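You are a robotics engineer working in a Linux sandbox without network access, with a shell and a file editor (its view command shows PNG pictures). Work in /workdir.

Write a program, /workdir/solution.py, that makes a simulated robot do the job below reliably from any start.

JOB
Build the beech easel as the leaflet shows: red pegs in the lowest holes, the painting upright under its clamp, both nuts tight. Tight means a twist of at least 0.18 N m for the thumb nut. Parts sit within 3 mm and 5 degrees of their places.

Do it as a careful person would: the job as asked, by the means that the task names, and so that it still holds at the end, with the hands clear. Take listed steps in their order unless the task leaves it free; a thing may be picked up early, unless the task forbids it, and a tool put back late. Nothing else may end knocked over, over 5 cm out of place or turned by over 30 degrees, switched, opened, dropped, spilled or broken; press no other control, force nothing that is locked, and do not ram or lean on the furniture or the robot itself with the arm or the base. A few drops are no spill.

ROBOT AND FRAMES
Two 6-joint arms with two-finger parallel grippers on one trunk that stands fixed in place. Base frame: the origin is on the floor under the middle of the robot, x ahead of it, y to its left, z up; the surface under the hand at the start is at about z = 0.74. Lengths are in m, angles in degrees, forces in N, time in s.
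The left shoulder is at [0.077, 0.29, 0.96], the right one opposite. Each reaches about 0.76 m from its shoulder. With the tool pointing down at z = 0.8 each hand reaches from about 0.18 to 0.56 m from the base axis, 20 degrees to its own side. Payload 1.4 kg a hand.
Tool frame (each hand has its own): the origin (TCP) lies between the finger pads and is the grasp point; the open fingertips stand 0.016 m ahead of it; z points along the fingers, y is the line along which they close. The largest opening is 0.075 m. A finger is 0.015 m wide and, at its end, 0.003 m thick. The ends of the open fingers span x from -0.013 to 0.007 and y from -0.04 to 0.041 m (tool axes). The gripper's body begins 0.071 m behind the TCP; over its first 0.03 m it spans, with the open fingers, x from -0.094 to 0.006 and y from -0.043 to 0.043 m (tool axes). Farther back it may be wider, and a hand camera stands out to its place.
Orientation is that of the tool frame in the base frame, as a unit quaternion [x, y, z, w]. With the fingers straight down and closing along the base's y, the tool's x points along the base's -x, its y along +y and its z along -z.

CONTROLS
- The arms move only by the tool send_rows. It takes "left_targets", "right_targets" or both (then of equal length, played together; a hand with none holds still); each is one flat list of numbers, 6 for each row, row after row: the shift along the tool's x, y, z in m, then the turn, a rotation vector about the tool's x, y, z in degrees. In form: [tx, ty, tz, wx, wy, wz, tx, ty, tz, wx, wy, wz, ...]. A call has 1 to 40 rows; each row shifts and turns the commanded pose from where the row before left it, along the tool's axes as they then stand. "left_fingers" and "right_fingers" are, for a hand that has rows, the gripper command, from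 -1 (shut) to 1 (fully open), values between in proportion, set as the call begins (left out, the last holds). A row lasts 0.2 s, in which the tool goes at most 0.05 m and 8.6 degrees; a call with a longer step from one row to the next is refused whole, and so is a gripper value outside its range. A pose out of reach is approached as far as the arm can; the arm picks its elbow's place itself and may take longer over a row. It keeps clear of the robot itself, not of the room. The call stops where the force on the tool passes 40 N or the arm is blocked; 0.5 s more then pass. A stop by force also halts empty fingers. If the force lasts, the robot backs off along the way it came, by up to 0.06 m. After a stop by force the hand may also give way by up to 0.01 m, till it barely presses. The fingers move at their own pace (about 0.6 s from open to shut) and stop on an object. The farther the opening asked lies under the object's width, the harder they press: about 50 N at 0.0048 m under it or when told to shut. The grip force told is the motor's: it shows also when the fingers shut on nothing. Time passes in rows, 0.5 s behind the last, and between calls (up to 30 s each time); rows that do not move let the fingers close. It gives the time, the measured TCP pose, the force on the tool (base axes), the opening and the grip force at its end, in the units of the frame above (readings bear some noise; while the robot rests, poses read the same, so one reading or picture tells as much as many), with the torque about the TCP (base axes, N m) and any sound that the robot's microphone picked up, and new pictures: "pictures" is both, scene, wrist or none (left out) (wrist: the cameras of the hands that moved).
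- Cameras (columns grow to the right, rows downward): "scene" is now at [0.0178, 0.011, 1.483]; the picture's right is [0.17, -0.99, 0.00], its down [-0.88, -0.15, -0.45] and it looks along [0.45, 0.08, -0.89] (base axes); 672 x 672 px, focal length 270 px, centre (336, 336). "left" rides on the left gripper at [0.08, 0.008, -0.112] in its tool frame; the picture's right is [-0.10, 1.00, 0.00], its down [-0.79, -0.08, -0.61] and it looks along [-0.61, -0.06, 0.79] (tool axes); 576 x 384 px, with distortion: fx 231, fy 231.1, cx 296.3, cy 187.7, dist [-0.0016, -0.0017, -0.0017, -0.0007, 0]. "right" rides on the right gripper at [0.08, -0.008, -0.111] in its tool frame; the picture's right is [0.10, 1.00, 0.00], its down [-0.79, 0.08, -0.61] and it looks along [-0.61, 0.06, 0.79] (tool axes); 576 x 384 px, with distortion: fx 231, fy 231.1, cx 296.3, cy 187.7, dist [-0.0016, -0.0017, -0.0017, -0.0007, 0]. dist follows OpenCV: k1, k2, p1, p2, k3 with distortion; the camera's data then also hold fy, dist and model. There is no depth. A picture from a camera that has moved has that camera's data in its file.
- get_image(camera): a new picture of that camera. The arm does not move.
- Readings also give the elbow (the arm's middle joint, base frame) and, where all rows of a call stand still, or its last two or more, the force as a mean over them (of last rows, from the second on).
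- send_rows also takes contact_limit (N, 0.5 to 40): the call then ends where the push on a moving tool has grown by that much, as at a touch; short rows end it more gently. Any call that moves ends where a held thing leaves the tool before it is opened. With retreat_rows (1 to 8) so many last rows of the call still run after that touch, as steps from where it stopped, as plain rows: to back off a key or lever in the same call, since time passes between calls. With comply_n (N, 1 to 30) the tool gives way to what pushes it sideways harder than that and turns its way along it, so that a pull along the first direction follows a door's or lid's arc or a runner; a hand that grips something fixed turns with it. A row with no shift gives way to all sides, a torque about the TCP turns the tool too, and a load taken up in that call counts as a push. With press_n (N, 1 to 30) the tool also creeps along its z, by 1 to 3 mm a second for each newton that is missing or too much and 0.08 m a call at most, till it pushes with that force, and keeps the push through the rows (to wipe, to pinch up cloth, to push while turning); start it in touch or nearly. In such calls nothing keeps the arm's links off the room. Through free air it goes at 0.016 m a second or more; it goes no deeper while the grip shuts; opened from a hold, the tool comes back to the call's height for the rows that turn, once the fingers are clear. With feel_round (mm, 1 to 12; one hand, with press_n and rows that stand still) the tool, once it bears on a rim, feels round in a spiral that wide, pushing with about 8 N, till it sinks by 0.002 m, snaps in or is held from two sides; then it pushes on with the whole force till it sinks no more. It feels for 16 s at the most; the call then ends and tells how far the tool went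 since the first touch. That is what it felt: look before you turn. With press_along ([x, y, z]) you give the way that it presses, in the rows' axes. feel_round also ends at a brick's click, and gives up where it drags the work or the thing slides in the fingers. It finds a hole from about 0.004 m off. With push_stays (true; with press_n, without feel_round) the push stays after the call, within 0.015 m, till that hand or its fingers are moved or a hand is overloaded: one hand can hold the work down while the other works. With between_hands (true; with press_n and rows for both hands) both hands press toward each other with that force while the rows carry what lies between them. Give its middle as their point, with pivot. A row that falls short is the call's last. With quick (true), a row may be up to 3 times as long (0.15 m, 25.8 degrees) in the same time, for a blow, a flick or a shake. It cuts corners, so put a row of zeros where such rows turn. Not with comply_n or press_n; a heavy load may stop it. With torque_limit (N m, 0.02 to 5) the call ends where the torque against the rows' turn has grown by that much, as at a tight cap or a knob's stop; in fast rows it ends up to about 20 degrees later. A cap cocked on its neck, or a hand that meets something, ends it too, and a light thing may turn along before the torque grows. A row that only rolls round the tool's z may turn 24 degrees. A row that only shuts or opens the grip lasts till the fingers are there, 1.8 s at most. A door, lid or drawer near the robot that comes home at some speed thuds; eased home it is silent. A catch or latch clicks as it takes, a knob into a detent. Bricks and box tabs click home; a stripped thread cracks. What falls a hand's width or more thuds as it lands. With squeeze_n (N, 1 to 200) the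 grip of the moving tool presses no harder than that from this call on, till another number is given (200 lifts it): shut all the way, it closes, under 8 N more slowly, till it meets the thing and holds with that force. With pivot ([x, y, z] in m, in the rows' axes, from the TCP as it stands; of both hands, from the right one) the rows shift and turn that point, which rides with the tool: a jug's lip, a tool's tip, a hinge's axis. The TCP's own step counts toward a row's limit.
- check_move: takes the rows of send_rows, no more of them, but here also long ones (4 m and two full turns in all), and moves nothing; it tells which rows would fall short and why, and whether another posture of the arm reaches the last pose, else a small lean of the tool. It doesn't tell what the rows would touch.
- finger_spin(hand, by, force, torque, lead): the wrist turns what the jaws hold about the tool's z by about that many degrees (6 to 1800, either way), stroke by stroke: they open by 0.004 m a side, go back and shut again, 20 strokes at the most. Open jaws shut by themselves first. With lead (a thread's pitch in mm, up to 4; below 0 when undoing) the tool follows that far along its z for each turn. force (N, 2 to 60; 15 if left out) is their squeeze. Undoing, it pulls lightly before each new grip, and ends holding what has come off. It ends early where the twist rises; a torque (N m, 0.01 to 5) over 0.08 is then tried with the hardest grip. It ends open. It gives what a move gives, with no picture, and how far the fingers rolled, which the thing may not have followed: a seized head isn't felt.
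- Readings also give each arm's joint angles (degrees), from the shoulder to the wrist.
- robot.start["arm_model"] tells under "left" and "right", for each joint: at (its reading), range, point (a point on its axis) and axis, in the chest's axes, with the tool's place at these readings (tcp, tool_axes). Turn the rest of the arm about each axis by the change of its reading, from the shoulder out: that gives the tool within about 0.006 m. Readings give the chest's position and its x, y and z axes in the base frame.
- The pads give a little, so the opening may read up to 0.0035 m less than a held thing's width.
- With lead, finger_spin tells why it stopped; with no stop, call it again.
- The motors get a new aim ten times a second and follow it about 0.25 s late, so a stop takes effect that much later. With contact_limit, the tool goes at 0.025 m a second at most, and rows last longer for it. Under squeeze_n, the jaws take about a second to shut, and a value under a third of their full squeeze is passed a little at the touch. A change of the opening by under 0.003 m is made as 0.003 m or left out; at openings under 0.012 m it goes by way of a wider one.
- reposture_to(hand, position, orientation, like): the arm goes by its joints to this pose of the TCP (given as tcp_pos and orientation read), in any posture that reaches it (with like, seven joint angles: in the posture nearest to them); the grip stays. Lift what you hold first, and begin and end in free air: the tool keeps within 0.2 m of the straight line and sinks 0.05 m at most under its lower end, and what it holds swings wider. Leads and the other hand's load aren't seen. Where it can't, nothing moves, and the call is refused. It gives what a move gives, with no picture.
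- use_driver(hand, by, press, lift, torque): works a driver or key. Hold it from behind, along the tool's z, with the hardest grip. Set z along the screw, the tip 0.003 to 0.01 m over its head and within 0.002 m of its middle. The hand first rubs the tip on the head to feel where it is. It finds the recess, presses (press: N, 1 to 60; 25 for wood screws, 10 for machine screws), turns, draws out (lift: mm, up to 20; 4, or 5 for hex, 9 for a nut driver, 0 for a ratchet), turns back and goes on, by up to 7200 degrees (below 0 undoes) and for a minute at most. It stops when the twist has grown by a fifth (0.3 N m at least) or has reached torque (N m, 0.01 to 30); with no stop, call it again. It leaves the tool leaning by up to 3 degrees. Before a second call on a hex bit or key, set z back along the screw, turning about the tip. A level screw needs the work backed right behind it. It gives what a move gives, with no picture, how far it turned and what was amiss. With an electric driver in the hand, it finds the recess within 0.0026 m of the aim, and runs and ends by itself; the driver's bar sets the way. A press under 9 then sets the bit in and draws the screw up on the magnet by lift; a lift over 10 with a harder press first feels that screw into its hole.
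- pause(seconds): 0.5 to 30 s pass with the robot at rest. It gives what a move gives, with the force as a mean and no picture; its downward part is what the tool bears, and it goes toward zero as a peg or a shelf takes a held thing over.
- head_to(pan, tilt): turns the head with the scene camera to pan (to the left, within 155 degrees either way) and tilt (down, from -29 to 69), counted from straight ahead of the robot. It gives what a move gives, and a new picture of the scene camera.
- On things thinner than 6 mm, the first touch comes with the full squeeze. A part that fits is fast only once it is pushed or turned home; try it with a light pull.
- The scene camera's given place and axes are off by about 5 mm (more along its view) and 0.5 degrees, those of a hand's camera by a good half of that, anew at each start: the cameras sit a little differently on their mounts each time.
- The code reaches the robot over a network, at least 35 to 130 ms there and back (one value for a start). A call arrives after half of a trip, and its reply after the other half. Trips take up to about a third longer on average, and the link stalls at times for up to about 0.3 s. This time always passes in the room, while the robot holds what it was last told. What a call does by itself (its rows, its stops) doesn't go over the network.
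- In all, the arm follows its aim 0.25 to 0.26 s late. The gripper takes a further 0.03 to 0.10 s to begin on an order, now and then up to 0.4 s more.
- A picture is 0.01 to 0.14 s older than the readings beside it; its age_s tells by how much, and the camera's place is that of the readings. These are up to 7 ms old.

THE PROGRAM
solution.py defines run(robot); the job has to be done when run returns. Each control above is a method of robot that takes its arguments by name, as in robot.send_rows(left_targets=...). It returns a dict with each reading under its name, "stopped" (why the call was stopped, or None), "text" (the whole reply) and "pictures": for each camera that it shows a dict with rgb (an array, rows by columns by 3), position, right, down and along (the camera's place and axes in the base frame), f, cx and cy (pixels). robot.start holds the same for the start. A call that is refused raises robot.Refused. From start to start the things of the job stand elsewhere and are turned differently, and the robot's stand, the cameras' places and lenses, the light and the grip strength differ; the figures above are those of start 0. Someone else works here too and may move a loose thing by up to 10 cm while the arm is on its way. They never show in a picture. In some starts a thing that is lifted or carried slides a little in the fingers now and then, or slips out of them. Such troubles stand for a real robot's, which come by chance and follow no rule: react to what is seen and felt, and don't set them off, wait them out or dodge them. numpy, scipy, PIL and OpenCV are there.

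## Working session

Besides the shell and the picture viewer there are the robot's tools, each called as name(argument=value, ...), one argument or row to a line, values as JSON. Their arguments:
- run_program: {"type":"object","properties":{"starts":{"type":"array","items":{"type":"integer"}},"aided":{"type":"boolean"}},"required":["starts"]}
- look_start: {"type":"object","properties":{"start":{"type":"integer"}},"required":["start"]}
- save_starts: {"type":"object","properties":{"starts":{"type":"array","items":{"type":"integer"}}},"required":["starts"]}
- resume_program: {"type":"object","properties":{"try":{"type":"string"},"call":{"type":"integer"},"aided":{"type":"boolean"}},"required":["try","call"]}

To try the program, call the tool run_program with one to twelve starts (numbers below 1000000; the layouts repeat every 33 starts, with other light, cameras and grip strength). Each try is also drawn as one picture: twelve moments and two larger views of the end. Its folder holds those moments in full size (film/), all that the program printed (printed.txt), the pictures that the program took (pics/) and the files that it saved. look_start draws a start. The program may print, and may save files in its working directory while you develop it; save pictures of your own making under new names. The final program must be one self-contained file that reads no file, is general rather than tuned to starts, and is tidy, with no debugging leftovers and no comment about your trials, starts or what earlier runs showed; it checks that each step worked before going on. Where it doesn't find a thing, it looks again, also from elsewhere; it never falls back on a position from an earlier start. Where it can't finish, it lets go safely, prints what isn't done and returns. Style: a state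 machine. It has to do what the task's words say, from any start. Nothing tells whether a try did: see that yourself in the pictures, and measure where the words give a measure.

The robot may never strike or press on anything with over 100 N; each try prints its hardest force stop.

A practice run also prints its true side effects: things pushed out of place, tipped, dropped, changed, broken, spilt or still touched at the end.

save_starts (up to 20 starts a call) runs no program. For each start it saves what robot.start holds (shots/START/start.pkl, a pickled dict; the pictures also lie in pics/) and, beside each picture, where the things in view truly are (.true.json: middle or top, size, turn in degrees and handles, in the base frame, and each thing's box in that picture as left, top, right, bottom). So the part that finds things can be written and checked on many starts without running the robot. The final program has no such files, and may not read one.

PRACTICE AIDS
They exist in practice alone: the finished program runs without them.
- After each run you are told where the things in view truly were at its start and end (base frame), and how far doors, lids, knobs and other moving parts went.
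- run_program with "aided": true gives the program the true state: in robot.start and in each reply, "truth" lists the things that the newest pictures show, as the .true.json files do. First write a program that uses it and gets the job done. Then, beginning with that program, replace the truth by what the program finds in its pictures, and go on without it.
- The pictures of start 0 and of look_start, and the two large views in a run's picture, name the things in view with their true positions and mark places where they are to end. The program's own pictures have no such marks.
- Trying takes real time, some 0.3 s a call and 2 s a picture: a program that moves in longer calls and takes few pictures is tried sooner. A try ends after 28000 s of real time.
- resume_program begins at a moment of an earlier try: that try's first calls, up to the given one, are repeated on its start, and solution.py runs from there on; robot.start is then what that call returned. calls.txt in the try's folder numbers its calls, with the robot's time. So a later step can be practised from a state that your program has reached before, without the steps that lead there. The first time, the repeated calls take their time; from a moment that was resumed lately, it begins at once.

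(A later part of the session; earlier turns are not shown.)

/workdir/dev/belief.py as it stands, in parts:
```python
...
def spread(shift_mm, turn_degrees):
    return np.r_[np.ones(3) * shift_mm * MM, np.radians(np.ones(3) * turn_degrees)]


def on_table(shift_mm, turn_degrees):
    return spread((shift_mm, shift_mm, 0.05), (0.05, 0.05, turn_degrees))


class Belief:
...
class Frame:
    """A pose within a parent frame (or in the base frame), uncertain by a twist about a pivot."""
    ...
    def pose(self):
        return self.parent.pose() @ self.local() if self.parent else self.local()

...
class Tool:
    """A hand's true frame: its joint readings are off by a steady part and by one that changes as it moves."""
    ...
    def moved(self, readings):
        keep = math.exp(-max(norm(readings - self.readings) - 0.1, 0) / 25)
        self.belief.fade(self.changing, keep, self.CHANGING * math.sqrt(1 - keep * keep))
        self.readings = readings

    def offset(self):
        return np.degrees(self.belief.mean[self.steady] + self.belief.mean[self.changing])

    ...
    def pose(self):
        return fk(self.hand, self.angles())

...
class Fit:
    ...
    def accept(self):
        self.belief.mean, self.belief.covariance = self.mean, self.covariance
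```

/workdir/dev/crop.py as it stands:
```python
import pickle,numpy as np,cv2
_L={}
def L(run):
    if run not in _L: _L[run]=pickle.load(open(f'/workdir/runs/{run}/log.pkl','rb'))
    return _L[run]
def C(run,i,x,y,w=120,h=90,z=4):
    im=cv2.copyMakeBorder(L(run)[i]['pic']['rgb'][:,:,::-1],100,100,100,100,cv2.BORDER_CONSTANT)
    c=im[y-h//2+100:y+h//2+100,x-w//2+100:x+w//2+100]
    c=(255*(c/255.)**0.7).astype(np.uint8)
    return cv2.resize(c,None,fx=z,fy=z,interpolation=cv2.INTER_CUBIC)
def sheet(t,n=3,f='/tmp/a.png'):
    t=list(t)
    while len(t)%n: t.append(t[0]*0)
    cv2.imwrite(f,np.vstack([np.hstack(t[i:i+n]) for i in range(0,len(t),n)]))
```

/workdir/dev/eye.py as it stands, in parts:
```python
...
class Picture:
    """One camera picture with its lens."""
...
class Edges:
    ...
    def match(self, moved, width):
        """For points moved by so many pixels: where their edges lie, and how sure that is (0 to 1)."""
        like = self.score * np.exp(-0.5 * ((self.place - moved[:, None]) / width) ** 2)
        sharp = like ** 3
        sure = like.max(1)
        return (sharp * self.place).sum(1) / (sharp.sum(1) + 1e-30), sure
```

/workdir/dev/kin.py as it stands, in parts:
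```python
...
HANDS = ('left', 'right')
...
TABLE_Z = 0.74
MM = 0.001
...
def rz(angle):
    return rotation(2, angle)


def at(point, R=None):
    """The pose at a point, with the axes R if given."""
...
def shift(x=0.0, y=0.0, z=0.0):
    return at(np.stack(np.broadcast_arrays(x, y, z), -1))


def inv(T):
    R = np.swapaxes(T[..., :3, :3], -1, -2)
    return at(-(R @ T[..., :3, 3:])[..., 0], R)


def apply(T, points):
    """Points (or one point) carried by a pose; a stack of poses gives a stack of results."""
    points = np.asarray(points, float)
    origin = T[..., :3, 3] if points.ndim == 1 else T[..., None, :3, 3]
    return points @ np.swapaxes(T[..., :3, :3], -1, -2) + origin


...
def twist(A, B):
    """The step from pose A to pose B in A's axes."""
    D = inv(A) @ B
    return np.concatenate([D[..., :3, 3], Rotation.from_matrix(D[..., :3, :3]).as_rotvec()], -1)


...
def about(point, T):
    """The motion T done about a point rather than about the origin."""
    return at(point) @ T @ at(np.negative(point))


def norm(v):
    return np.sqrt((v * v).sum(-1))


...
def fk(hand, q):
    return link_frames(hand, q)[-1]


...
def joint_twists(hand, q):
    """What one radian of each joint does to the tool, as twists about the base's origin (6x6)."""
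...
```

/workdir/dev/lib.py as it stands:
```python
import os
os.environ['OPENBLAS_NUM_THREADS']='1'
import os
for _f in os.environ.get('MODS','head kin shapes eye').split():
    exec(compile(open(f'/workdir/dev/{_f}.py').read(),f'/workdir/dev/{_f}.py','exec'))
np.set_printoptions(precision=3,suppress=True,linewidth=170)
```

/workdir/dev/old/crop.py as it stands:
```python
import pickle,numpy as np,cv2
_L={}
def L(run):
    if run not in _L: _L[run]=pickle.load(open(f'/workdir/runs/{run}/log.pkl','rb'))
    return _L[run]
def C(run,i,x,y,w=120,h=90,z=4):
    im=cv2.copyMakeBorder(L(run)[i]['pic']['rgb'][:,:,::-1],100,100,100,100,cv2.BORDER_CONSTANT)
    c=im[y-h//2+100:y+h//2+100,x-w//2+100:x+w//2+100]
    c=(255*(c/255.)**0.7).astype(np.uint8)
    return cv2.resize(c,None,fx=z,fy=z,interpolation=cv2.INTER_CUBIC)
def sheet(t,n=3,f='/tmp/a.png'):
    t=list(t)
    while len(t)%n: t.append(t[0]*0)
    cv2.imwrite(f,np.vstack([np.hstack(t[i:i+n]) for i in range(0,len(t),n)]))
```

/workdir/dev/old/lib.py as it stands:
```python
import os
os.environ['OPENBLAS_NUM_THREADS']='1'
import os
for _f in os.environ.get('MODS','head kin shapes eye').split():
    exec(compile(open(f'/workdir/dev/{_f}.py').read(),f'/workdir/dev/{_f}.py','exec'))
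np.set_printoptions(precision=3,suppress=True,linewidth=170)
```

run_program(
  starts=[0,1,2,3,4,5],
  aided=true,
)

```text
start 0: the program ran to its end; ended at 20 s after 5 calls; force stops 0; side effects: none; picture: runs/012_start0/film.png
truly, at the start (base frame, m): easel sill middle [0.465, -0.088, 0.754], turned 79.0 degrees; easel foot middle [0.364, 0.382, 0.754], turned -140.0 degrees; easel foot middle [0.373, -0.097, 0.754], turned -171.0 degrees; dipper rail middle [0.264, -0.058, 0.754], turned -69.0 degrees; dipper cup middle [0.3, -0.282, 0.757], turned -91.0 degrees; easel upright middle [0.495, 0.245, 0.752], turned -91.0 degrees; ledge peg middle [0.3, 0.157, 0.748], turned -100.0 degrees; easel upright middle [0.496, 0.285, 0.752], turned -90.0 degrees; ledge peg middle [0.343, 0.198, 0.748], turned -107.0 degrees; easel ledge middle [0.613, -0.152, 0.751], turned 174.0 degrees; small canvas painting middle [0.595, 0.383, 0.79], turned -51.0 degrees; canvas clamp middle [0.425, -0.281, 0.751], turned -1.0 degrees; head rail middle [0.471, 0.126, 0.746], turned 130.0 degrees; thumb nut middle [0.552, -0.073, 0.749], turned -55.0 degrees; thumb nut middle [0.545, -0.253, 0.749], turned -137.0 degrees
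truly, at the end (base frame, m): easel sill middle [0.465, -0.088, 0.754], turned 79.0 degrees; easel foot middle [0.364, 0.382, 0.754], turned -140.0 degrees; easel foot middle [0.373, -0.097, 0.754], turned -171.0 degrees; dipper rail middle [0.264, -0.058, 0.754], turned -69.0 degrees; dipper cup middle [0.3, -0.282, 0.757], turned -91.0 degrees; easel upright middle [0.495, 0.245, 0.752], turned -91.0 degrees; ledge peg middle [0.3, 0.157, 0.748], turned -100.0 degrees; easel upright middle [0.496, 0.285, 0.752], turned -90.0 degrees; ledge peg middle [0.343, 0.198, 0.748], turned -107.0 degrees; easel ledge middle [0.613, -0.152, 0.751], turned 174.0 degrees; small canvas painting middle [0.595, 0.383, 0.79], turned -51.0 degrees; canvas clamp middle [0.425, -0.281, 0.751], turned -1.0 degrees; head rail middle [0.471, 0.126, 0.746], turned 130.0 degrees; thumb nut middle [0.552, -0.073, 0.749], turned -55.0 degrees; thumb nut middle [0.545, -0.253, 0.749], turned -137.0 degrees; leaflet middle [0.819, 0.03, 0.873], turned -90.0 degrees

start 1: the program ran to its end; ended at 22 s after 5 calls; force stops 0; side effects: none; picture: runs/012_start1/film.png
truly, at the start (base frame, m): easel sill middle [0.465, 0.065, 0.754], turned 43.0 degrees; easel foot middle [0.406, 0.19, 0.754], turned -100.0 degrees; easel foot middle [0.389, -0.092, 0.754], turned -63.0 degrees; dipper rail middle [0.191, 0.054, 0.754], turned -76.0 degrees; dipper cup middle [0.293, -0.179, 0.757], turned 167.0 degrees; easel upright middle [0.411, 0.25, 0.752], turned -90.0 degrees; ledge peg middle [0.278, 0.145, 0.748], turned -90.0 degrees; easel upright middle [0.396, 0.285, 0.752], turned -90.0 degrees; ledge peg middle [0.212, 0.226, 0.748], turned -68.0 degrees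; easel ledge middle [0.452, -0.194, 0.751], turned -176.0 degrees; small canvas painting middle [0.476, 0.45, 0.79], turned -14.0 degrees; canvas clamp middle [0.436, -0.335, 0.751], turned 136.0 degrees; head rail middle [0.455, 0.391, 0.746], turned 4.0 degrees; thumb nut middle [0.259, -0.381, 0.749], turned 100.0 degrees; thumb nut middle [0.303, 0.087, 0.749], turned 176.0 degrees; leaflet middle [0.691, -0.045, 0.873], turned -82.0 degrees
truly, at the end (base frame, m): easel sill middle [0.465, 0.065, 0.754], turned 43.0 degrees; easel foot middle [0.406, 0.19, 0.754], turned -100.0 degrees; easel foot middle [0.389, -0.092, 0.754], turned -63.0 degrees; dipper rail middle [0.191, 0.054, 0.754], turned -76.0 degrees; dipper cup middle [0.293, -0.179, 0.757], turned 167.0 degrees; easel upright middle [0.411, 0.25, 0.752], turned -90.0 degrees; ledge peg middle [0.278, 0.145, 0.748], turned -90.0 degrees; easel upright middle [0.396, 0.285, 0.752], turned -90.0 degrees; ledge peg middle [0.212, 0.226, 0.748], turned -68.0 degrees; easel ledge middle [0.452, -0.194, 0.751], turned -176.0 degrees; small canvas painting middle [0.476, 0.45, 0.79], turned -14.0 degrees; canvas clamp middle [0.436, -0.335, 0.751], turned 136.0 degrees; head rail middle [0.455, 0.391, 0.746], turned 4.0 degrees; thumb nut middle [0.259, -0.381, 0.749], turned 100.0 degrees; thumb nut middle [0.303, 0.087, 0.749], turned 176.0 degrees; leaflet middle [0.691, -0.045, 0.873], turned -82.0 degrees

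start 2: the program ran to its end; ended at 19 s after 5 calls; force stops 0; side effects: none; picture: runs/012_start2/film.png
truly, at the start (base frame, m): easel sill middle [0.667, -0.086, 0.754], turned 103.0 degrees; easel foot middle [0.543, 0.064, 0.754], turned -77.0 degrees; easel foot middle [0.528, -0.103, 0.754], turned -16.0 degrees; dipper rail middle [0.415, -0.105, 0.754], turned -83.0 degrees; dipper cup middle [0.473, -0.386, 0.757], turned -108.0 degrees; easel upright middle [0.602, 0.128, 0.752], turned -87.0 degrees; ledge peg middle [0.407, 0.046, 0.748], turned -115.0 degrees; easel upright middle [0.536, 0.182, 0.752], turned -91.0 degrees; ledge peg middle [0.394, 0.095, 0.748], turned -66.0 degrees; easel ledge middle [0.481, -0.257, 0.751], turned -169.0 degrees; small canvas painting middle [0.653, 0.321, 0.79], turned -17.0 degrees; canvas clamp middle [0.59, -0.369, 0.751], turned 175.0 degrees; head rail middle [0.597, 0.244, 0.746], turned -174.0 degrees; thumb nut middle [0.398, -0.365, 0.749], turned 171.0 degrees; thumb nut middle [0.566, -0.456, 0.749], turned -68.0 degrees
truly, at the end (base frame, m): easel sill middle [0.667, -0.086, 0.754], turned 103.0 degrees; easel foot middle [0.543, 0.064, 0.754], turned -77.0 degrees; easel foot middle [0.528, -0.103, 0.754], turned -16.0 degrees; dipper rail middle [0.415, -0.105, 0.754], turned -83.0 degrees; dipper cup middle [0.473, -0.386, 0.757], turned -108.0 degrees; easel upright middle [0.602, 0.128, 0.752], turned -87.0 degrees; ledge peg middle [0.407, 0.046, 0.748], turned -115.0 degrees; easel upright middle [0.536, 0.182, 0.752], turned -91.0 degrees; ledge peg middle [0.394, 0.095, 0.748], turned -66.0 degrees; easel ledge middle [0.481, -0.257, 0.751], turned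 -169.0 degrees; small canvas painting middle [0.653, 0.321, 0.79], turned -17.0 degrees; canvas clamp middle [0.59, -0.369, 0.751], turned 175.0 degrees; head rail middle [0.597, 0.244, 0.746], turned -174.0 degrees; thumb nut middle [0.398, -0.365, 0.749], turned 171.0 degrees; thumb nut middle [0.566, -0.456, 0.749], turned -68.0 degrees

start 3: the program ran to its end; ended at 21 s after 5 calls; force stops 0; side effects: none; picture: runs/012_start3/film.png
truly, at the start (base frame, m): easel sill middle [0.44, -0.038, 0.754], turned -166.0 degrees; easel foot middle [0.417, 0.198, 0.754], turned 78.0 degrees; easel foot middle [0.559, -0.313, 0.754], turned 145.0 degrees; dipper rail middle [0.359, 0.067, 0.754], turned 180.0 degrees; dipper cup middle [0.324, -0.288, 0.757], turned -111.0 degrees; easel upright middle [0.47, 0.133, 0.752], turned -91.0 degrees; ledge peg middle [0.251, 0.169, 0.748], turned -83.0 degrees; easel upright middle [0.528, 0.314, 0.752], turned -74.0 degrees; ledge peg middle [0.238, 0.206, 0.748], turned -86.0 degrees; easel ledge middle [0.434, -0.171, 0.751], turned 0.0 degrees; small canvas painting middle [0.44, 0.408, 0.79], turned -25.0 degrees; canvas clamp middle [0.431, -0.337, 0.751], turned -93.0 degrees; head rail middle [0.591, 0.497, 0.746], turned 162.0 degrees; thumb nut middle [0.261, -0.114, 0.749], turned -136.0 degrees; thumb nut middle [0.281, -0.232, 0.749], turned -82.0 degrees
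truly, at the end (base frame, m): easel sill middle [0.44, -0.038, 0.754], turned -166.0 degrees; easel foot middle [0.417, 0.198, 0.754], turned 78.0 degrees; easel foot middle [0.559, -0.313, 0.754], turned 145.0 degrees; dipper rail middle [0.359, 0.067, 0.754], turned 180.0 degrees; dipper cup middle [0.324, -0.288, 0.757], turned -111.0 degrees; easel upright middle [0.47, 0.133, 0.752], turned -91.0 degrees; ledge peg middle [0.251, 0.169, 0.748], turned -83.0 degrees; easel upright middle [0.528, 0.314, 0.752], turned -74.0 degrees; ledge peg middle [0.238, 0.206, 0.748], turned -86.0 degrees; easel ledge middle [0.434, -0.171, 0.751], turned 0.0 degrees; small canvas painting middle [0.44, 0.408, 0.79], turned -25.0 degrees; canvas clamp middle [0.431, -0.337, 0.751], turned -93.0 degrees; head rail middle [0.591, 0.497, 0.746], turned 162.0 degrees; thumb nut middle [0.261, -0.114, 0.749], turned -136.0 degrees; thumb nut middle [0.281, -0.232, 0.749], turned -82.0 degrees; leaflet middle [0.749, -0.033, 0.873], turned -89.0 degrees

start 4: the program ran to its end; ended at 20 s after 5 calls; force stops 0; side effects: none; picture: runs/012_start4/film.png
truly, at the start (base frame, m): easel sill middle [0.597, -0.085, 0.754], turned -110.0 degrees; easel foot middle [0.503, 0.067, 0.754], turned 100.0 degrees; easel foot middle [0.45, -0.229, 0.754], turned -124.0 degrees; dipper rail middle [0.303, -0.104, 0.754], turned -87.0 degrees; dipper cup middle [0.255, -0.224, 0.757], turned -88.0 degrees; easel upright middle [0.496, 0.135, 0.752], turned -93.0 degrees; ledge peg middle [0.302, 0.033, 0.748], turned -101.0 degrees; easel upright middle [0.53, 0.19, 0.752], turned -86.0 degrees; ledge peg middle [0.382, 0.057, 0.748], turned -86.0 degrees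; easel ledge middle [0.582, -0.339, 0.751], turned 178.0 degrees; small canvas painting middle [0.549, 0.259, 0.79], turned -6.0 degrees; canvas clamp middle [0.44, -0.085, 0.751], turned -29.0 degrees; head rail middle [0.322, 0.274, 0.746], turned 110.0 degrees; thumb nut middle [0.386, -0.398, 0.749], turned 50.0 degrees; thumb nut middle [0.325, -0.365, 0.749], turned -4.0 degrees
truly, at the end (base frame, m): easel sill middle [0.597, -0.085, 0.754], turned -110.0 degrees; easel foot middle [0.503, 0.067, 0.754], turned 100.0 degrees; easel foot middle [0.45, -0.229, 0.754], turned -124.0 degrees; dipper rail middle [0.303, -0.104, 0.754], turned -87.0 degrees; dipper cup middle [0.255, -0.224, 0.757], turned -88.0 degrees; easel upright middle [0.496, 0.135, 0.752], turned -93.0 degrees; ledge peg middle [0.302, 0.033, 0.748], turned -101.0 degrees; easel upright middle [0.53, 0.19, 0.752], turned -86.0 degrees; ledge peg middle [0.382, 0.057, 0.748], turned -86.0 degrees; easel ledge middle [0.582, -0.339, 0.751], turned 178.0 degrees; small canvas painting middle [0.549, 0.259, 0.79], turned -6.0 degrees; canvas clamp middle [0.44, -0.085, 0.751], turned -29.0 degrees; head rail middle [0.322, 0.274, 0.746], turned 110.0 degrees; thumb nut middle [0.386, -0.398, 0.749], turned 50.0 degrees; thumb nut middle [0.325, -0.365, 0.749], turned -4.0 degrees; leaflet middle [0.781, 0.019, 0.873], turned -86.0 degrees

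start 5: the program ran to its end; ended at 20 s after 5 calls; force stops 0; side effects: none; picture: runs/012_start5/film.png
truly, at the start (base frame, m): easel sill middle [0.407, -0.035, 0.754], turned 49.0 degrees; easel foot middle [0.387, 0.123, 0.754], turned -102.0 degrees; easel foot middle [0.558, 0.078, 0.754], turned -27.0 degrees; dipper rail middle [0.276, -0.018, 0.754], turned -94.0 degrees; dipper cup middle [0.353, -0.294, 0.757], turned -133.0 degrees; easel upright middle [0.468, 0.191, 0.752], turned -88.0 degrees; ledge peg middle [0.296, 0.23, 0.748], turned -74.0 degrees; easel upright middle [0.53, 0.232, 0.752], turned -90.0 degrees; ledge peg middle [0.261, 0.162, 0.748], turned -92.0 degrees; easel ledge middle [0.525, -0.239, 0.751], turned 19.0 degrees; small canvas painting middle [0.341, 0.348, 0.79], turned -8.0 degrees; canvas clamp middle [0.47, -0.402, 0.751], turned 25.0 degrees; head rail middle [0.563, 0.315, 0.746], turned 1.0 degrees; thumb nut middle [0.526, -0.101, 0.749], turned 2.0 degrees; thumb nut middle [0.383, -0.159, 0.749], turned -32.0 degrees
truly, at the end (base frame, m): easel sill middle [0.407, -0.035, 0.754], turned 49.0 degrees; easel foot middle [0.387, 0.123, 0.754], turned -102.0 degrees; easel foot middle [0.558, 0.078, 0.754], turned -27.0 degrees; dipper rail middle [0.276, -0.018, 0.754], turned -94.0 degrees; dipper cup middle [0.353, -0.294, 0.757], turned -133.0 degrees; easel upright middle [0.468, 0.191, 0.752], turned -88.0 degrees; ledge peg middle [0.296, 0.23, 0.748], turned -74.0 degrees; easel upright middle [0.53, 0.232, 0.752], turned -90.0 degrees; ledge peg middle [0.261, 0.162, 0.748], turned -92.0 degrees; easel ledge middle [0.525, -0.239, 0.751], turned 19.0 degrees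; small canvas painting middle [0.341, 0.348, 0.79], turned -8.0 degrees; canvas clamp middle [0.47, -0.402, 0.751], turned 25.0 degrees; head rail middle [0.563, 0.315, 0.746], turned 1.0 degrees; thumb nut middle [0.526, -0.101, 0.749], turned 2.0 degrees; thumb nut middle [0.383, -0.159, 0.749], turned -32.0 degrees; leaflet middle [0.76, -0.071, 0.873], turned -90.0 degrees
```

```bash
cd /workdir/runs; ls -la --time-style=full-iso 012*/log.pkl
```

```text
-rw-r--r-- 1 agent agent 8049851 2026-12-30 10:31:14.040409820 +0000 012_start0/log.pkl
-rw-r--r-- 1 agent agent 8050145 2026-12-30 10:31:33.524410642 +0000 012_start1/log.pkl
-rw-r--r-- 1 agent agent 8049748 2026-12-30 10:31:31.768410568 +0000 012_start2/log.pkl
-rw-r--r-- 1 agent agent 8049858 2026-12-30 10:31:14.448409837 +0000 012_start3/log.pkl
-rw-r--r-- 1 agent agent 8049879 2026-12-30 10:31:14.128664076 +0000 012_start4/log.pkl
-rw-r--r-- 1 agent agent 8049891 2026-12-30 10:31:14.208409827 +0000 012_start5/log.pkl
```

```bash
cd /workdir/dev; python3 -c "
from crop import *
t=[]
for s in (1,2,5):
    l=L('012_start%d'%s)
    t.append(l[2]['pictures']['scene']['rgb'][60:444,48:624,::-1])
    t.append(l[3]['pictures']['left']['rgb'][:,:,::-1]); t.append(l[5]['pictures']['right']['rgb'][:,:,::-1])
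sheet(t,3)
print(l[2]['truth'][0], l[2].keys())
"
```

```text
{'name': 'easel sill', 'centre': [0.407, -0.035, 0.754], 'size': [0.2, 0.028, 0.028], 'yaw': 49.0, 'tilt': 0, 'foot_top_z': [0.74, 0.768]} dict_keys(['stopped', 'text', 'time_s', 'left_tcp_pos', 'left_orientation', 'left_wrist_force', 'left_wrist_torque', 'left_opening', 'left_grasp_force', 'left_joint angles', 'left_elbow', 'right_tcp_pos', 'right_orientation', 'right_wrist_force', 'right_wrist_torque', 'right_opening', 'right_grasp_force', 'right_joint angles', 'right_elbow', 'chest position', 'chest axes', 'head pan, tilt', 'truth', 'pictures'])
```

View /tmp/a.png

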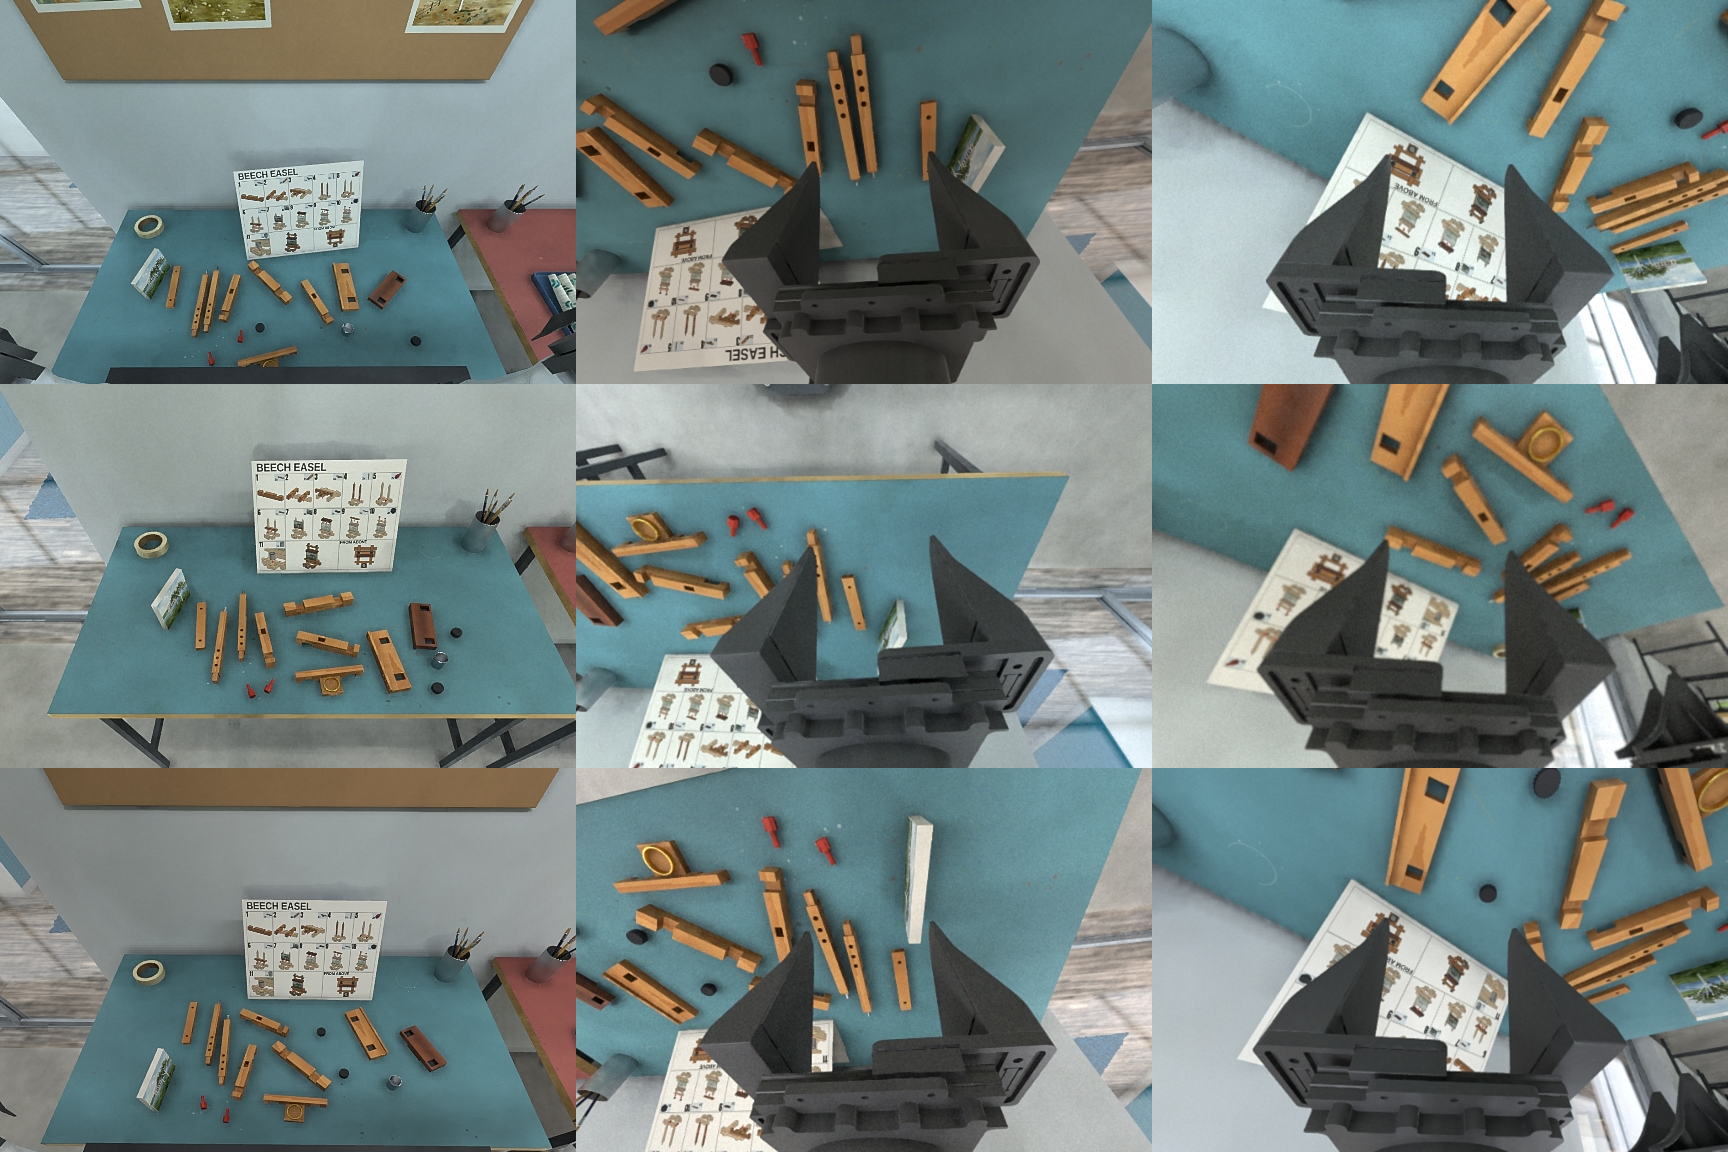

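```bash
cd /workdir/dev
cat > world.py <<'EOF'

# ---------------------------------------------------------------- the world as believed

def read_pose(reply, hand):
    return at(reply[hand + '_tcp_pos'], Rotation.from_quat(reply[hand + '_orientation']).as_matrix())


def read_angles(reply, hand):
    """The six joint readings, with their rounding evened out by the read pose."""
    q = np.array(reply[hand + '_joint angles'])[[0, 1, 3, 4, 5, 6]]
    T, J = fk(hand, q), joint_twists(hand, q)
    J = np.vstack([T[:3, :3].T @ (J[:3] + np.cross(J[3:].T, T[:3, 3]).T), T[:3, :3].T @ J[3:]])
    weight = np.repeat([3.5, 0.9], 3)
    wanted = np.r_[twist(T, read_pose(reply, hand)) * weight, np.zeros(6)]
    return q + np.degrees(np.linalg.lstsq(np.vstack([J * weight[:, None], np.eye(6)]), wanted, rcond=None)[0])


class Part(Frame):
    """One part: loose on the table, in a hand or built in, once it has been found."""

    def __init__(self, belief, kind):
        super().__init__(belief)
        self.kind, self.found, self.seat = kind, False, None

    def lay(self, T, doubt):
        self.found, self.seat = True, None
        self.fix(None, T, doubt, apply(T, self.kind.shape.middle))

    def middle(self):
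        return apply(self.pose(), self.kind.shape.middle)

    def loose(self):
        return self.found and self.seat is None and self.parent is None


class World:
    def __init__(self, start):
        self.belief = Belief()
        self.tools = {hand: Tool(self.belief, hand, read_angles(start, hand)) for hand in HANDS}
        self.opening = {hand: start[hand + '_opening'] for hand in HANDS}
        self.cameras = {'scene': Frame(self.belief)}
        for hand in HANDS:
            mount = inv(read_pose(start, hand)) @ Picture(start['pictures'][hand]).read_pose
            self.cameras[hand] = Frame(self.belief).fix(self.tools[hand], mount, spread(2.2, 0.3))
        self.parts = [Part(self.belief, kind) for kind in KINDS.values() for _ in kind.seats]
        self.sill = self.parts[0]

    def read(self, reply):
        for hand in HANDS:
            self.tools[hand].moved(read_angles(reply, hand))
            self.opening[hand] = reply[hand + '_opening']

    def aim_head(self, picture):
        self.cameras['scene'].fix(None, picture.read_pose, spread(5, 0.5))

    def held(self, hand):
        return next((part for part in self.parts if part.found and part.parent is self.tools[hand]), None)

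    def scenery(self):
        things = [(TABLE, shift(z=TABLE_Z), None)]
        things += [(part.kind.shape, part.pose(), part) for part in self.parts if part.found]
        for hand, tool in self.tools.items():
            T, pad = tool.pose(), shift(y=self.opening[hand] / 2)
            things += [(FINGER, T @ pad, tool), (FINGER, T @ MIRROR @ pad, tool), (PALM, T, None)]
        return things

    def fit(self, picture, camera, chosen):
        return Fit(picture, self.cameras[camera], self.scenery, chosen)

EOF
cat > dbg.py <<'EOF'
NAME={'easel sill':'sill','easel foot':'foot','dipper rail':'dipper rail','dipper cup':'cup','easel upright':'upright','ledge peg':'peg','easel ledge':'ledge','small canvas painting':'painting','canvas clamp':'clamp','head rail':'head rail','thumb nut':'nut'}
def true_poses(truth):
    out=[]
    for t in truth:
        if t['name'] in NAME:
            k=KINDS[NAME[t['name']]]; R=rz(t['yaw'])@k.rest
            out.append((k,at(np.array(t['centre'])-R[:3,:3]@k.shape.middle)@R))
    return out
def from_truth(world,truth,noise=0):
    rng=np.random.default_rng(1)
    for k,T in true_poses(truth):
        p=next(p for p in world.parts if p.kind is k and not p.found)
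        if noise: T=shift(*rng.normal(0,noise*MM,2))@about(T[:3,3],rz(rng.normal(0,noise/2)))@T
        p.lay(T,on_table(max(noise,0.5),max(noise/2,0.5) if k.name not in('nut','cup') else 0.01))
def overlay(fit,z=2,box=None):
    pic,E=fit.picture,fit.final
    x0,y0,x1,y1=box or (0,0,pic.width,pic.height)
    im=cv2.resize((255*(pic.rgb[y0:y1,x0:x1,::-1]/255)**0.8).astype(np.uint8),None,fx=z,fy=z,interpolation=cv2.INTER_CUBIC)
    t,s=E.match(np.zeros(len(E.pixel)),1.0)
    for p,w in zip(E.pixel-[x0,y0],s):
        cv2.circle(im,tuple((((p+0.5)*z-0.5)*16).astype(int)),14,(0,255,0) if w>0.3 else (0,0,255),-1,cv2.LINE_AA,4)
    return im
EOF
cat > t_fit.py <<'EOF'
import os; os.environ['MODS']='head kin shapes parts eye belief world dbg'
from lib import *
from crop import *
import time,sys,lay
os.chdir('/workdir')
ims=[]
for s in range(6):
    l=L('012_start%d'%s); w=World(l[0]); truth=lay.things(s); from_truth(w,truth,2.0)
    w.read(l[2]); pic=Picture(l[2]['pictures']['scene']); w.aim_head(pic)
    def err():
        e=[min(norm(p.middle()-apply(T,k.shape.middle)) for k,T in true_poses(truth) if k is p.kind) for p in w.parts if p.found]
        return (np.array(e)*1000).round(1)
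    def go(pic,cam,chosen):
        t=time.time(); f=w.fit(pic,cam,chosen); f.accept()
        print(s,cam,'%.2fs'%(time.time()-t),' '.join('%s:%d/%.2f'%(p.kind.name[:3] if hasattr(p,'kind') else 'fin',f.seen[p],f.support[p]) for p in chosen if f.seen[p]>5)); return f
    parts=[p for p in w.parts if p.found]
    f=go(pic,'scene',parts); print(err())
    for i in (3,4,5):
        w.read(l[i])
        for h in HANDS:
            pic=Picture(l[i]['pictures'][h])
            if i==3: go(pic,h,[w.tools[h]])
            f=go(pic,h,parts)
            if s==2: ims.append(overlay(f,1.5,(0,0,576,260)))
    print(err())
    for h in HANDS: print(h,w.tools[h].offset(),w.belief.mean[w.cameras[h].slots]*([1000]*3+[57.3]*3))
sheet(ims,2)
EOF
cp ../lay.py .; python3 t_fit.py 2>&1 | cut -c1-230
```

```text
0 scene 0.14s sil:42/0.92 foo:39/0.84 foo:48/0.82 dip:77/0.55 upr:71/0.54 upr:69/0.58 peg:19/0.65 peg:19/0.62 led:56/0.85 pai:11/0.65 cla:54/0.70 hea:50/0.49 nut:14/0.89 nut:12/0.90 cup:6/0.36
[0.9 1.4 1.6 1.  1.2 0.8 1.3 1.8 0.9 1.1 0.9 1.2 1.1 1.2 1.1]
0 left 0.03s fin:92/0.54
0 left 0.26s sil:71/0.95 foo:82/0.94 foo:55/0.76 dip:58/0.72 upr:121/0.64 upr:142/0.86 peg:25/0.64 peg:26/0.76 led:39/0.76 pai:19/0.64 cla:8/0.74 hea:92/0.91 nut:16/0.94 nut:13/0.90
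0 right 0.03s fin:91/0.70
0 right 0.22s sil:74/0.92 foo:83/0.90 dip:121/0.73 upr:36/0.78 upr:18/0.84 peg:7/0.71 led:45/0.67 pai:5/0.35 cla:127/0.93 hea:59/0.96 nut:22/0.91 cup:12/0.48
0 left 0.18s sil:41/0.90 foo:37/0.96 foo:47/0.56 dip:135/0.62 upr:136/0.82 upr:129/0.86 peg:25/0.85 peg:26/0.81 led:8/0.77 pai:21/0.59 cla:27/0.83 hea:84/0.64 nut:20/0.92 cup:9/0.48
0 right 0.18s sil:104/0.91 foo:28/0.84 foo:105/0.92 dip:157/0.67 upr:7/0.72 upr:6/0.87 peg:17/0.77 peg:20/0.68 led:9/0.97 cla:119/0.77 hea:32/0.95 nut:21/0.94 nut:22/0.91 cup:9/0.40
0 left 0.16s sil:84/0.92 foo:75/0.78 dip:62/0.80 upr:109/0.88 upr:78/0.90 led:17/0.64 pai:23/0.66 cla:46/0.92 hea:112/0.95 nut:12/0.91 nut:16/0.92 cup:5/0.48
0 right 0.19s sil:132/0.75 foo:31/0.81 foo:122/0.97 dip:104/0.85 upr:38/0.59 upr:41/0.72 peg:24/0.74 peg:22/0.77 led:140/0.70 cla:40/0.94 hea:67/0.96 nut:23/0.93 nut:30/0.91
[1.1 2.  1.2 0.7 1.6 1.  0.3 1.  1.7 2.7 1.2 1.5 1.7 1.6 2. ]
left [ 1.191 -2.129  3.008 -3.237  1.872  0.122] [ 1.174 -0.677 -1.761 -0.208 -0.13  -0.201]
right [-0.563  0.045 -0.599  1.038 -1.402 -2.112] [ 0.088  1.971  5.386  0.007  0.518 -0.122]
1 scene 0.14s sil:48/0.57 foo:42/0.52 foo:42/0.54 dip:64/0.46 upr:69/0.41 upr:68/0.55 peg:20/0.48 peg:20/0.54 led:51/0.48 pai:17/0.58 cla:52/0.76 hea:52/0.61 nut:13/0.88 nut:15/0.92 cup:7/0.39
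[0.4 0.8 1.8 1.3 1.9 1.9 0.5 1.7 3.  2.1 1.9 1.5 2.4 1.6 1.5]
1 left 0.04s fin:80/0.47
1 left 0.23s sil:65/0.92 foo:81/0.59 foo:57/0.87 dip:30/0.77 upr:123/0.59 upr:141/0.92 peg:26/0.69 led:34/0.83 pai:28/0.62 hea:80/0.85 nut:24/0.88
1 right 0.03s fin:92/0.76
1 right 0.19s sil:69/0.75 foo:23/0.90 foo:80/0.83 dip:27/0.78 upr:10/0.65 led:101/0.58 cla:99/0.82 nut:28/0.85 nut:17/0.92 cup:15/0.36
1 left 0.18s sil:83/0.92 foo:109/0.94 foo:46/0.91 dip:124/0.70 upr:136/0.76 upr:112/0.93 peg:24/0.89 led:12/0.81 pai:8/0.52 cla:17/0.77 hea:72/0.90 nut:15/0.87 nut:32/0.87 cup:11/0.47
1 right 0.17s sil:72/0.69 foo:24/0.89 foo:125/0.90 dip:128/0.76 upr:43/0.78 upr:47/0.79 peg:18/0.75 peg:18/0.67 led:81/0.93 pai:11/0.48 cla:133/0.88 hea:13/0.79 nut:23/0.89 cup:13/0.41
1 left 0.11s sil:97/0.94 foo:54/0.81 foo:73/0.86 upr:37/0.82 upr:15/0.73 led:47/0.90 cla:38/0.82 nut:12/0.76 cup:9/0.40
1 right 0.13s sil:87/0.93 foo:49/0.84 foo:83/0.90 upr:49/0.69 upr:52/0.62 peg:12/0.50 led:130/0.72 pai:15/0.42 hea:23/0.86 nut:22/0.90
[1.2 1.4 1.5 0.9 0.9 0.8 0.7 0.5 1.7 2.2 2.1 1.9 3.  0.4 1.6]
left [ 0.866 -3.721  3.813 -3.574  0.447  0.942] [ 2.473 -1.187 -6.125 -0.607  0.224 -0.063]
right [-0.415  0.99  -2.126  2.601  0.134  0.867] [-0.612 -0.805  2.722 -0.266  0.931  0.102]
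2 scene 0.15s sil:57/0.86 foo:64/0.94 foo:50/0.89 dip:82/0.68 upr:99/0.87 upr:86/0.69 peg:22/0.68 peg:21/0.68 led:68/0.74 pai:23/0.56 cla:53/0.80 hea:65/0.86 nut:16/0.89 nut:15/0.91 cup:9/0.41
[0.3 0.2 0.5 0.7 1.  1.4 1.  1.3 1.3 2.  1.2 1.  2.4 2.3 1.3]
2 left 0.03s fin:92/0.61
2 left 0.20s sil:23/0.88 foo:35/0.90 foo:50/0.90 dip:83/0.74 upr:9/0.77 upr:75/0.69 peg:25/0.66 peg:22/0.78 led:23/0.80 pai:18/0.49 cla:14/0.86 hea:86/0.86
2 right 0.03s fin:91/0.46
2 right 0.23s sil:18/0.89 foo:51/0.80 foo:46/0.88 dip:113/0.72 upr:60/0.64 upr:55/0.73 peg:17/0.44 peg:21/0.70 led:111/0.76 pai:9/0.35 cla:73/0.73 hea:28/0.76 nut:27/0.78 cup:7/0.36
2 left 0.15s sil:8/0.91 foo:76/0.88 foo:41/0.84 dip:16/0.83 upr:60/0.82 upr:22/0.66 peg:26/0.76 peg:26/0.69 led:11/0.85 pai:34/0.58 hea:39/0.91 nut:15/0.91
2 right 0.17s sil:19/0.83 foo:60/0.76 foo:57/0.84 dip:133/0.74 upr:47/0.48 peg:7/0.65 led:125/0.66 cla:79/0.74 nut:25/0.77 nut:7/0.74 cup:13/0.29
2 left 0.18s sil:42/0.86 foo:86/0.87 foo:55/0.88 dip:105/0.82 upr:117/0.86 upr:136/0.89 peg:26/0.66 peg:26/0.71 led:46/0.85 pai:45/0.55 cla:22/0.80 hea:101/0.90 nut:15/0.89 nut:13/0.89 cup:5/0.47
2 right 0.16s sil:81/0.86 foo:47/0.77 foo:94/0.79 dip:158/0.70 upr:64/0.51 upr:48/0.68 peg:24/0.63 peg:19/0.55 led:67/0.86 cla:70/0.62 hea:22/0.50
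[1.1 1.5 1.  0.8 1.  1.1 1.  0.4 1.7 3.3 1.3 1.3 2.1 2.9 2.1]
left [-1.167 -0.711 -0.067  0.62  -2.051  2.736] [-1.615  0.196 -0.11  -0.322  0.529  0.079]
right [-0.53  -2.754  4.149 -4.146 -2.456  1.78 ] [ 1.563  0.984  0.58   0.178 -0.561  0.211]
3 scene 0.14s sil:63/0.76 foo:49/0.83 foo:39/0.90 dip:82/0.76 upr:92/0.76 upr:78/0.66 peg:22/0.73 peg:22/0.78 led:79/0.72 pai:21/0.60 cla:54/0.81 hea:39/0.60 nut:18/0.91 nut:17/0.90 cup:8/0.45
[0.5 1.  1.7 0.4 1.1 1.5 1.6 1.9 1.6 1.4 1.7 1.3 0.8 1.3 2.4]
3 left 0.03s fin:83/0.48
3 left 0.22s sil:78/0.95 foo:61/0.58 foo:16/0.91 dip:117/0.75 upr:77/0.88 upr:118/0.67 peg:24/0.67 peg:23/0.59 led:37/0.69 pai:39/0.55 hea:22/0.91
3 right 0.03s fin:94/0.62
3 right 0.21s sil:81/0.91 foo:34/0.85 foo:62/0.91 dip:76/0.76 upr:70/0.79 upr:48/0.73 led:99/0.59 cla:94/0.84 hea:11/0.79 nut:25/0.85 nut:30/0.83 cup:16/0.44
3 left 0.16s sil:73/0.92 foo:96/0.79 dip:148/0.67 upr:122/0.61 upr:144/0.75 peg:23/0.82 peg:6/0.91 led:20/0.67 pai:15/0.57 cla:6/0.86 hea:7/0.98 nut:22/0.90 nut:18/0.92 cup:9/0.45
3 right 0.16s sil:104/0.83 foo:13/0.78 foo:78/0.89 dip:78/0.82 upr:45/0.85 peg:18/0.65 peg:15/0.67 led:137/0.79 cla:99/0.80 nut:32/0.86 nut:14/0.92 cup:7/0.43
3 left 0.15s sil:80/0.93 foo:66/0.66 foo:13/0.79 dip:125/0.84 upr:129/0.86 upr:98/0.97 led:77/0.67 cla:54/0.73 hea:6/0.98 nut:9/0.91 nut:8/0.74 cup:8/0.50
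3 right 0.14s sil:105/0.86 foo:49/0.81 foo:58/0.89 dip:90/0.79 upr:75/0.82 upr:38/0.60 peg:9/0.37 led:100/0.73 pai:18/0.37 hea:5/0.22
[1.4 0.5 3.  1.5 1.1 1.9 0.4 0.2 2.  1.9 2.6 2.1 1.6 2.4 3.1]
left [ 1.383 -2.05   2.019 -1.823  2.568 -0.291] [-3.317 -2.542  1.417 -0.14   0.344 -0.025]
right [-0.478 -2.643  3.341 -3.765 -3.128 -4.696] [-2.487  0.39   4.832  0.272  0.18   0.153]
4 scene 0.15s sil:59/0.92 foo:66/0.97 foo:67/0.97 dip:92/0.67 upr:92/0.70 upr:92/0.70 peg:21/0.76 peg:21/0.80 led:63/0.79 pai:26/0.58 cla:81/0.81 hea:62/0.70 nut:16/0.92 nut:17/0.92 cup:10/0.39
[0.2 1.  1.  0.7 1.6 1.1 0.7 0.7 2.3 1.  0.4 2.  2.5 2.1 1.9]
4 left 0.03s fin:93/0.66
4 left 0.21s sil:30/0.96 foo:44/0.89 foo:40/0.92 dip:78/0.71 upr:60/0.91 upr:103/0.86 peg:24/0.66 peg:24/0.70 led:22/0.72 pai:28/0.72 cla:67/0.82 hea:101/0.81
4 right 0.03s fin:87/0.72
4 right 0.23s foo:58/0.93 foo:83/0.84 dip:128/0.73 upr:76/0.90 upr:60/0.89 peg:17/0.76 peg:21/0.78 led:87/0.85 cla:68/0.89 nut:25/0.86 nut:27/0.86 cup:12/0.41
4 left 0.16s sil:32/0.85 foo:83/0.90 foo:6/0.94 dip:118/0.65 upr:106/0.69 upr:30/0.57 peg:26/0.65 peg:26/0.71 pai:36/0.58 cla:36/0.72 hea:72/0.68 nut:15/0.91 nut:17/0.90 cup:10/0.40
4 right 0.17s sil:43/0.94 foo:29/0.93 foo:91/0.87 dip:145/0.70 upr:8/0.84 peg:21/0.74 led:89/0.91 cla:111/0.89 hea:62/0.92 nut:25/0.86 nut:15/0.72 cup:11/0.43
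4 left 0.18s sil:39/0.86 foo:84/0.91 foo:46/0.89 dip:98/0.64 upr:133/0.82 upr:141/0.78 peg:26/0.69 peg:23/0.72 led:18/0.73 pai:40/0.82 cla:81/0.81 nut:14/0.91 nut:15/0.91
4 right 0.18s sil:96/0.86 foo:53/0.85 foo:86/0.88 dip:70/0.70 upr:68/0.87 upr:49/0.83 peg:28/0.78 peg:17/0.88 led:117/0.67 pai:10/0.56 cla:108/0.91 hea:43/0.72
[1.5 1.7 2.2 2.4 2.1 1.3 1.8 1.5 2.3 1.3 1.4 2.5 3.2 2.9 2.7]
left [-1.225  0.04  -0.651  1.631 -2.049  1.094] [-1.27   2.395  4.532  0.063  0.645 -0.02 ]
right [-0.621  2.293 -3.946  4.933  0.001  1.492] [-0.498  0.177  1.923 -0.232  0.938 -0.237]
5 scene 0.14s sil:53/0.79 foo:53/0.63 foo:42/0.82 dip:71/0.66 upr:81/0.66 upr:77/0.55 peg:20/0.70 peg:22/0.74 led:60/0.43 pai:23/0.62 cla:52/0.84 hea:57/0.67 nut:14/0.89 nut:15/0.90 cup:8/0.45
[0.7 0.9 0.7 0.8 0.9 1.6 0.7 2.  0.7 0.4 2.9 1.2 1.6 1.2 1.7]
5 left 0.03s fin:92/0.59
5 left 0.25s sil:78/0.92 foo:69/0.85 foo:19/0.90 dip:108/0.75 upr:116/0.84 upr:118/0.65 peg:28/0.74 peg:26/0.69 led:58/0.80 pai:41/0.55 cla:21/0.81 hea:67/0.98 nut:16/0.91 nut:16/0.94
5 right 0.03s fin:90/0.65
5 right 0.23s sil:103/0.70 foo:37/0.90 foo:56/0.84 dip:113/0.69 upr:22/0.84 upr:27/0.90 led:122/0.94 cla:82/0.87 hea:9/0.94 nut:25/0.88 cup:16/0.43
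5 left 0.17s sil:63/0.93 foo:106/0.64 foo:42/0.89 dip:143/0.61 upr:152/0.85 upr:147/0.88 peg:24/0.93 peg:21/0.91 pai:20/0.64 hea:78/0.67 nut:19/0.94
5 right 0.17s sil:91/0.98 foo:32/0.86 foo:35/0.89 dip:148/0.69 upr:15/0.72 peg:20/0.71 peg:17/0.75 led:97/0.69 pai:15/0.61 cla:95/0.86 nut:23/0.89 nut:31/0.85 cup:17/0.36
5 left 0.16s sil:95/0.93 foo:78/0.89 foo:82/0.92 dip:107/0.69 upr:112/0.84 upr:121/0.78 led:26/0.79 cla:26/0.81 hea:79/0.92 nut:8/0.93 nut:18/0.92 cup:7/0.47
5 right 0.15s sil:106/0.90 foo:63/0.87 foo:21/0.93 dip:68/0.69 upr:59/0.83 upr:46/0.71 led:104/0.91 pai:9/0.48 hea:18/0.86 nut:26/0.89 nut:20/0.88
[0.3 1.  0.4 0.6 1.1 1.6 1.4 1.7 1.2 1.4 2.4 1.8 0.7 0.8 1.3]
left [-0.121  0.493 -1.201  1.535 -1.011 -5.223] [-3.536  2.27   1.608  0.248  0.758 -0.034]
right [ 0.392 -0.192  1.335 -1.643  0.617  2.462] [-3.525 -2.54  -1.511  0.014 -0.142 -0.006]
```

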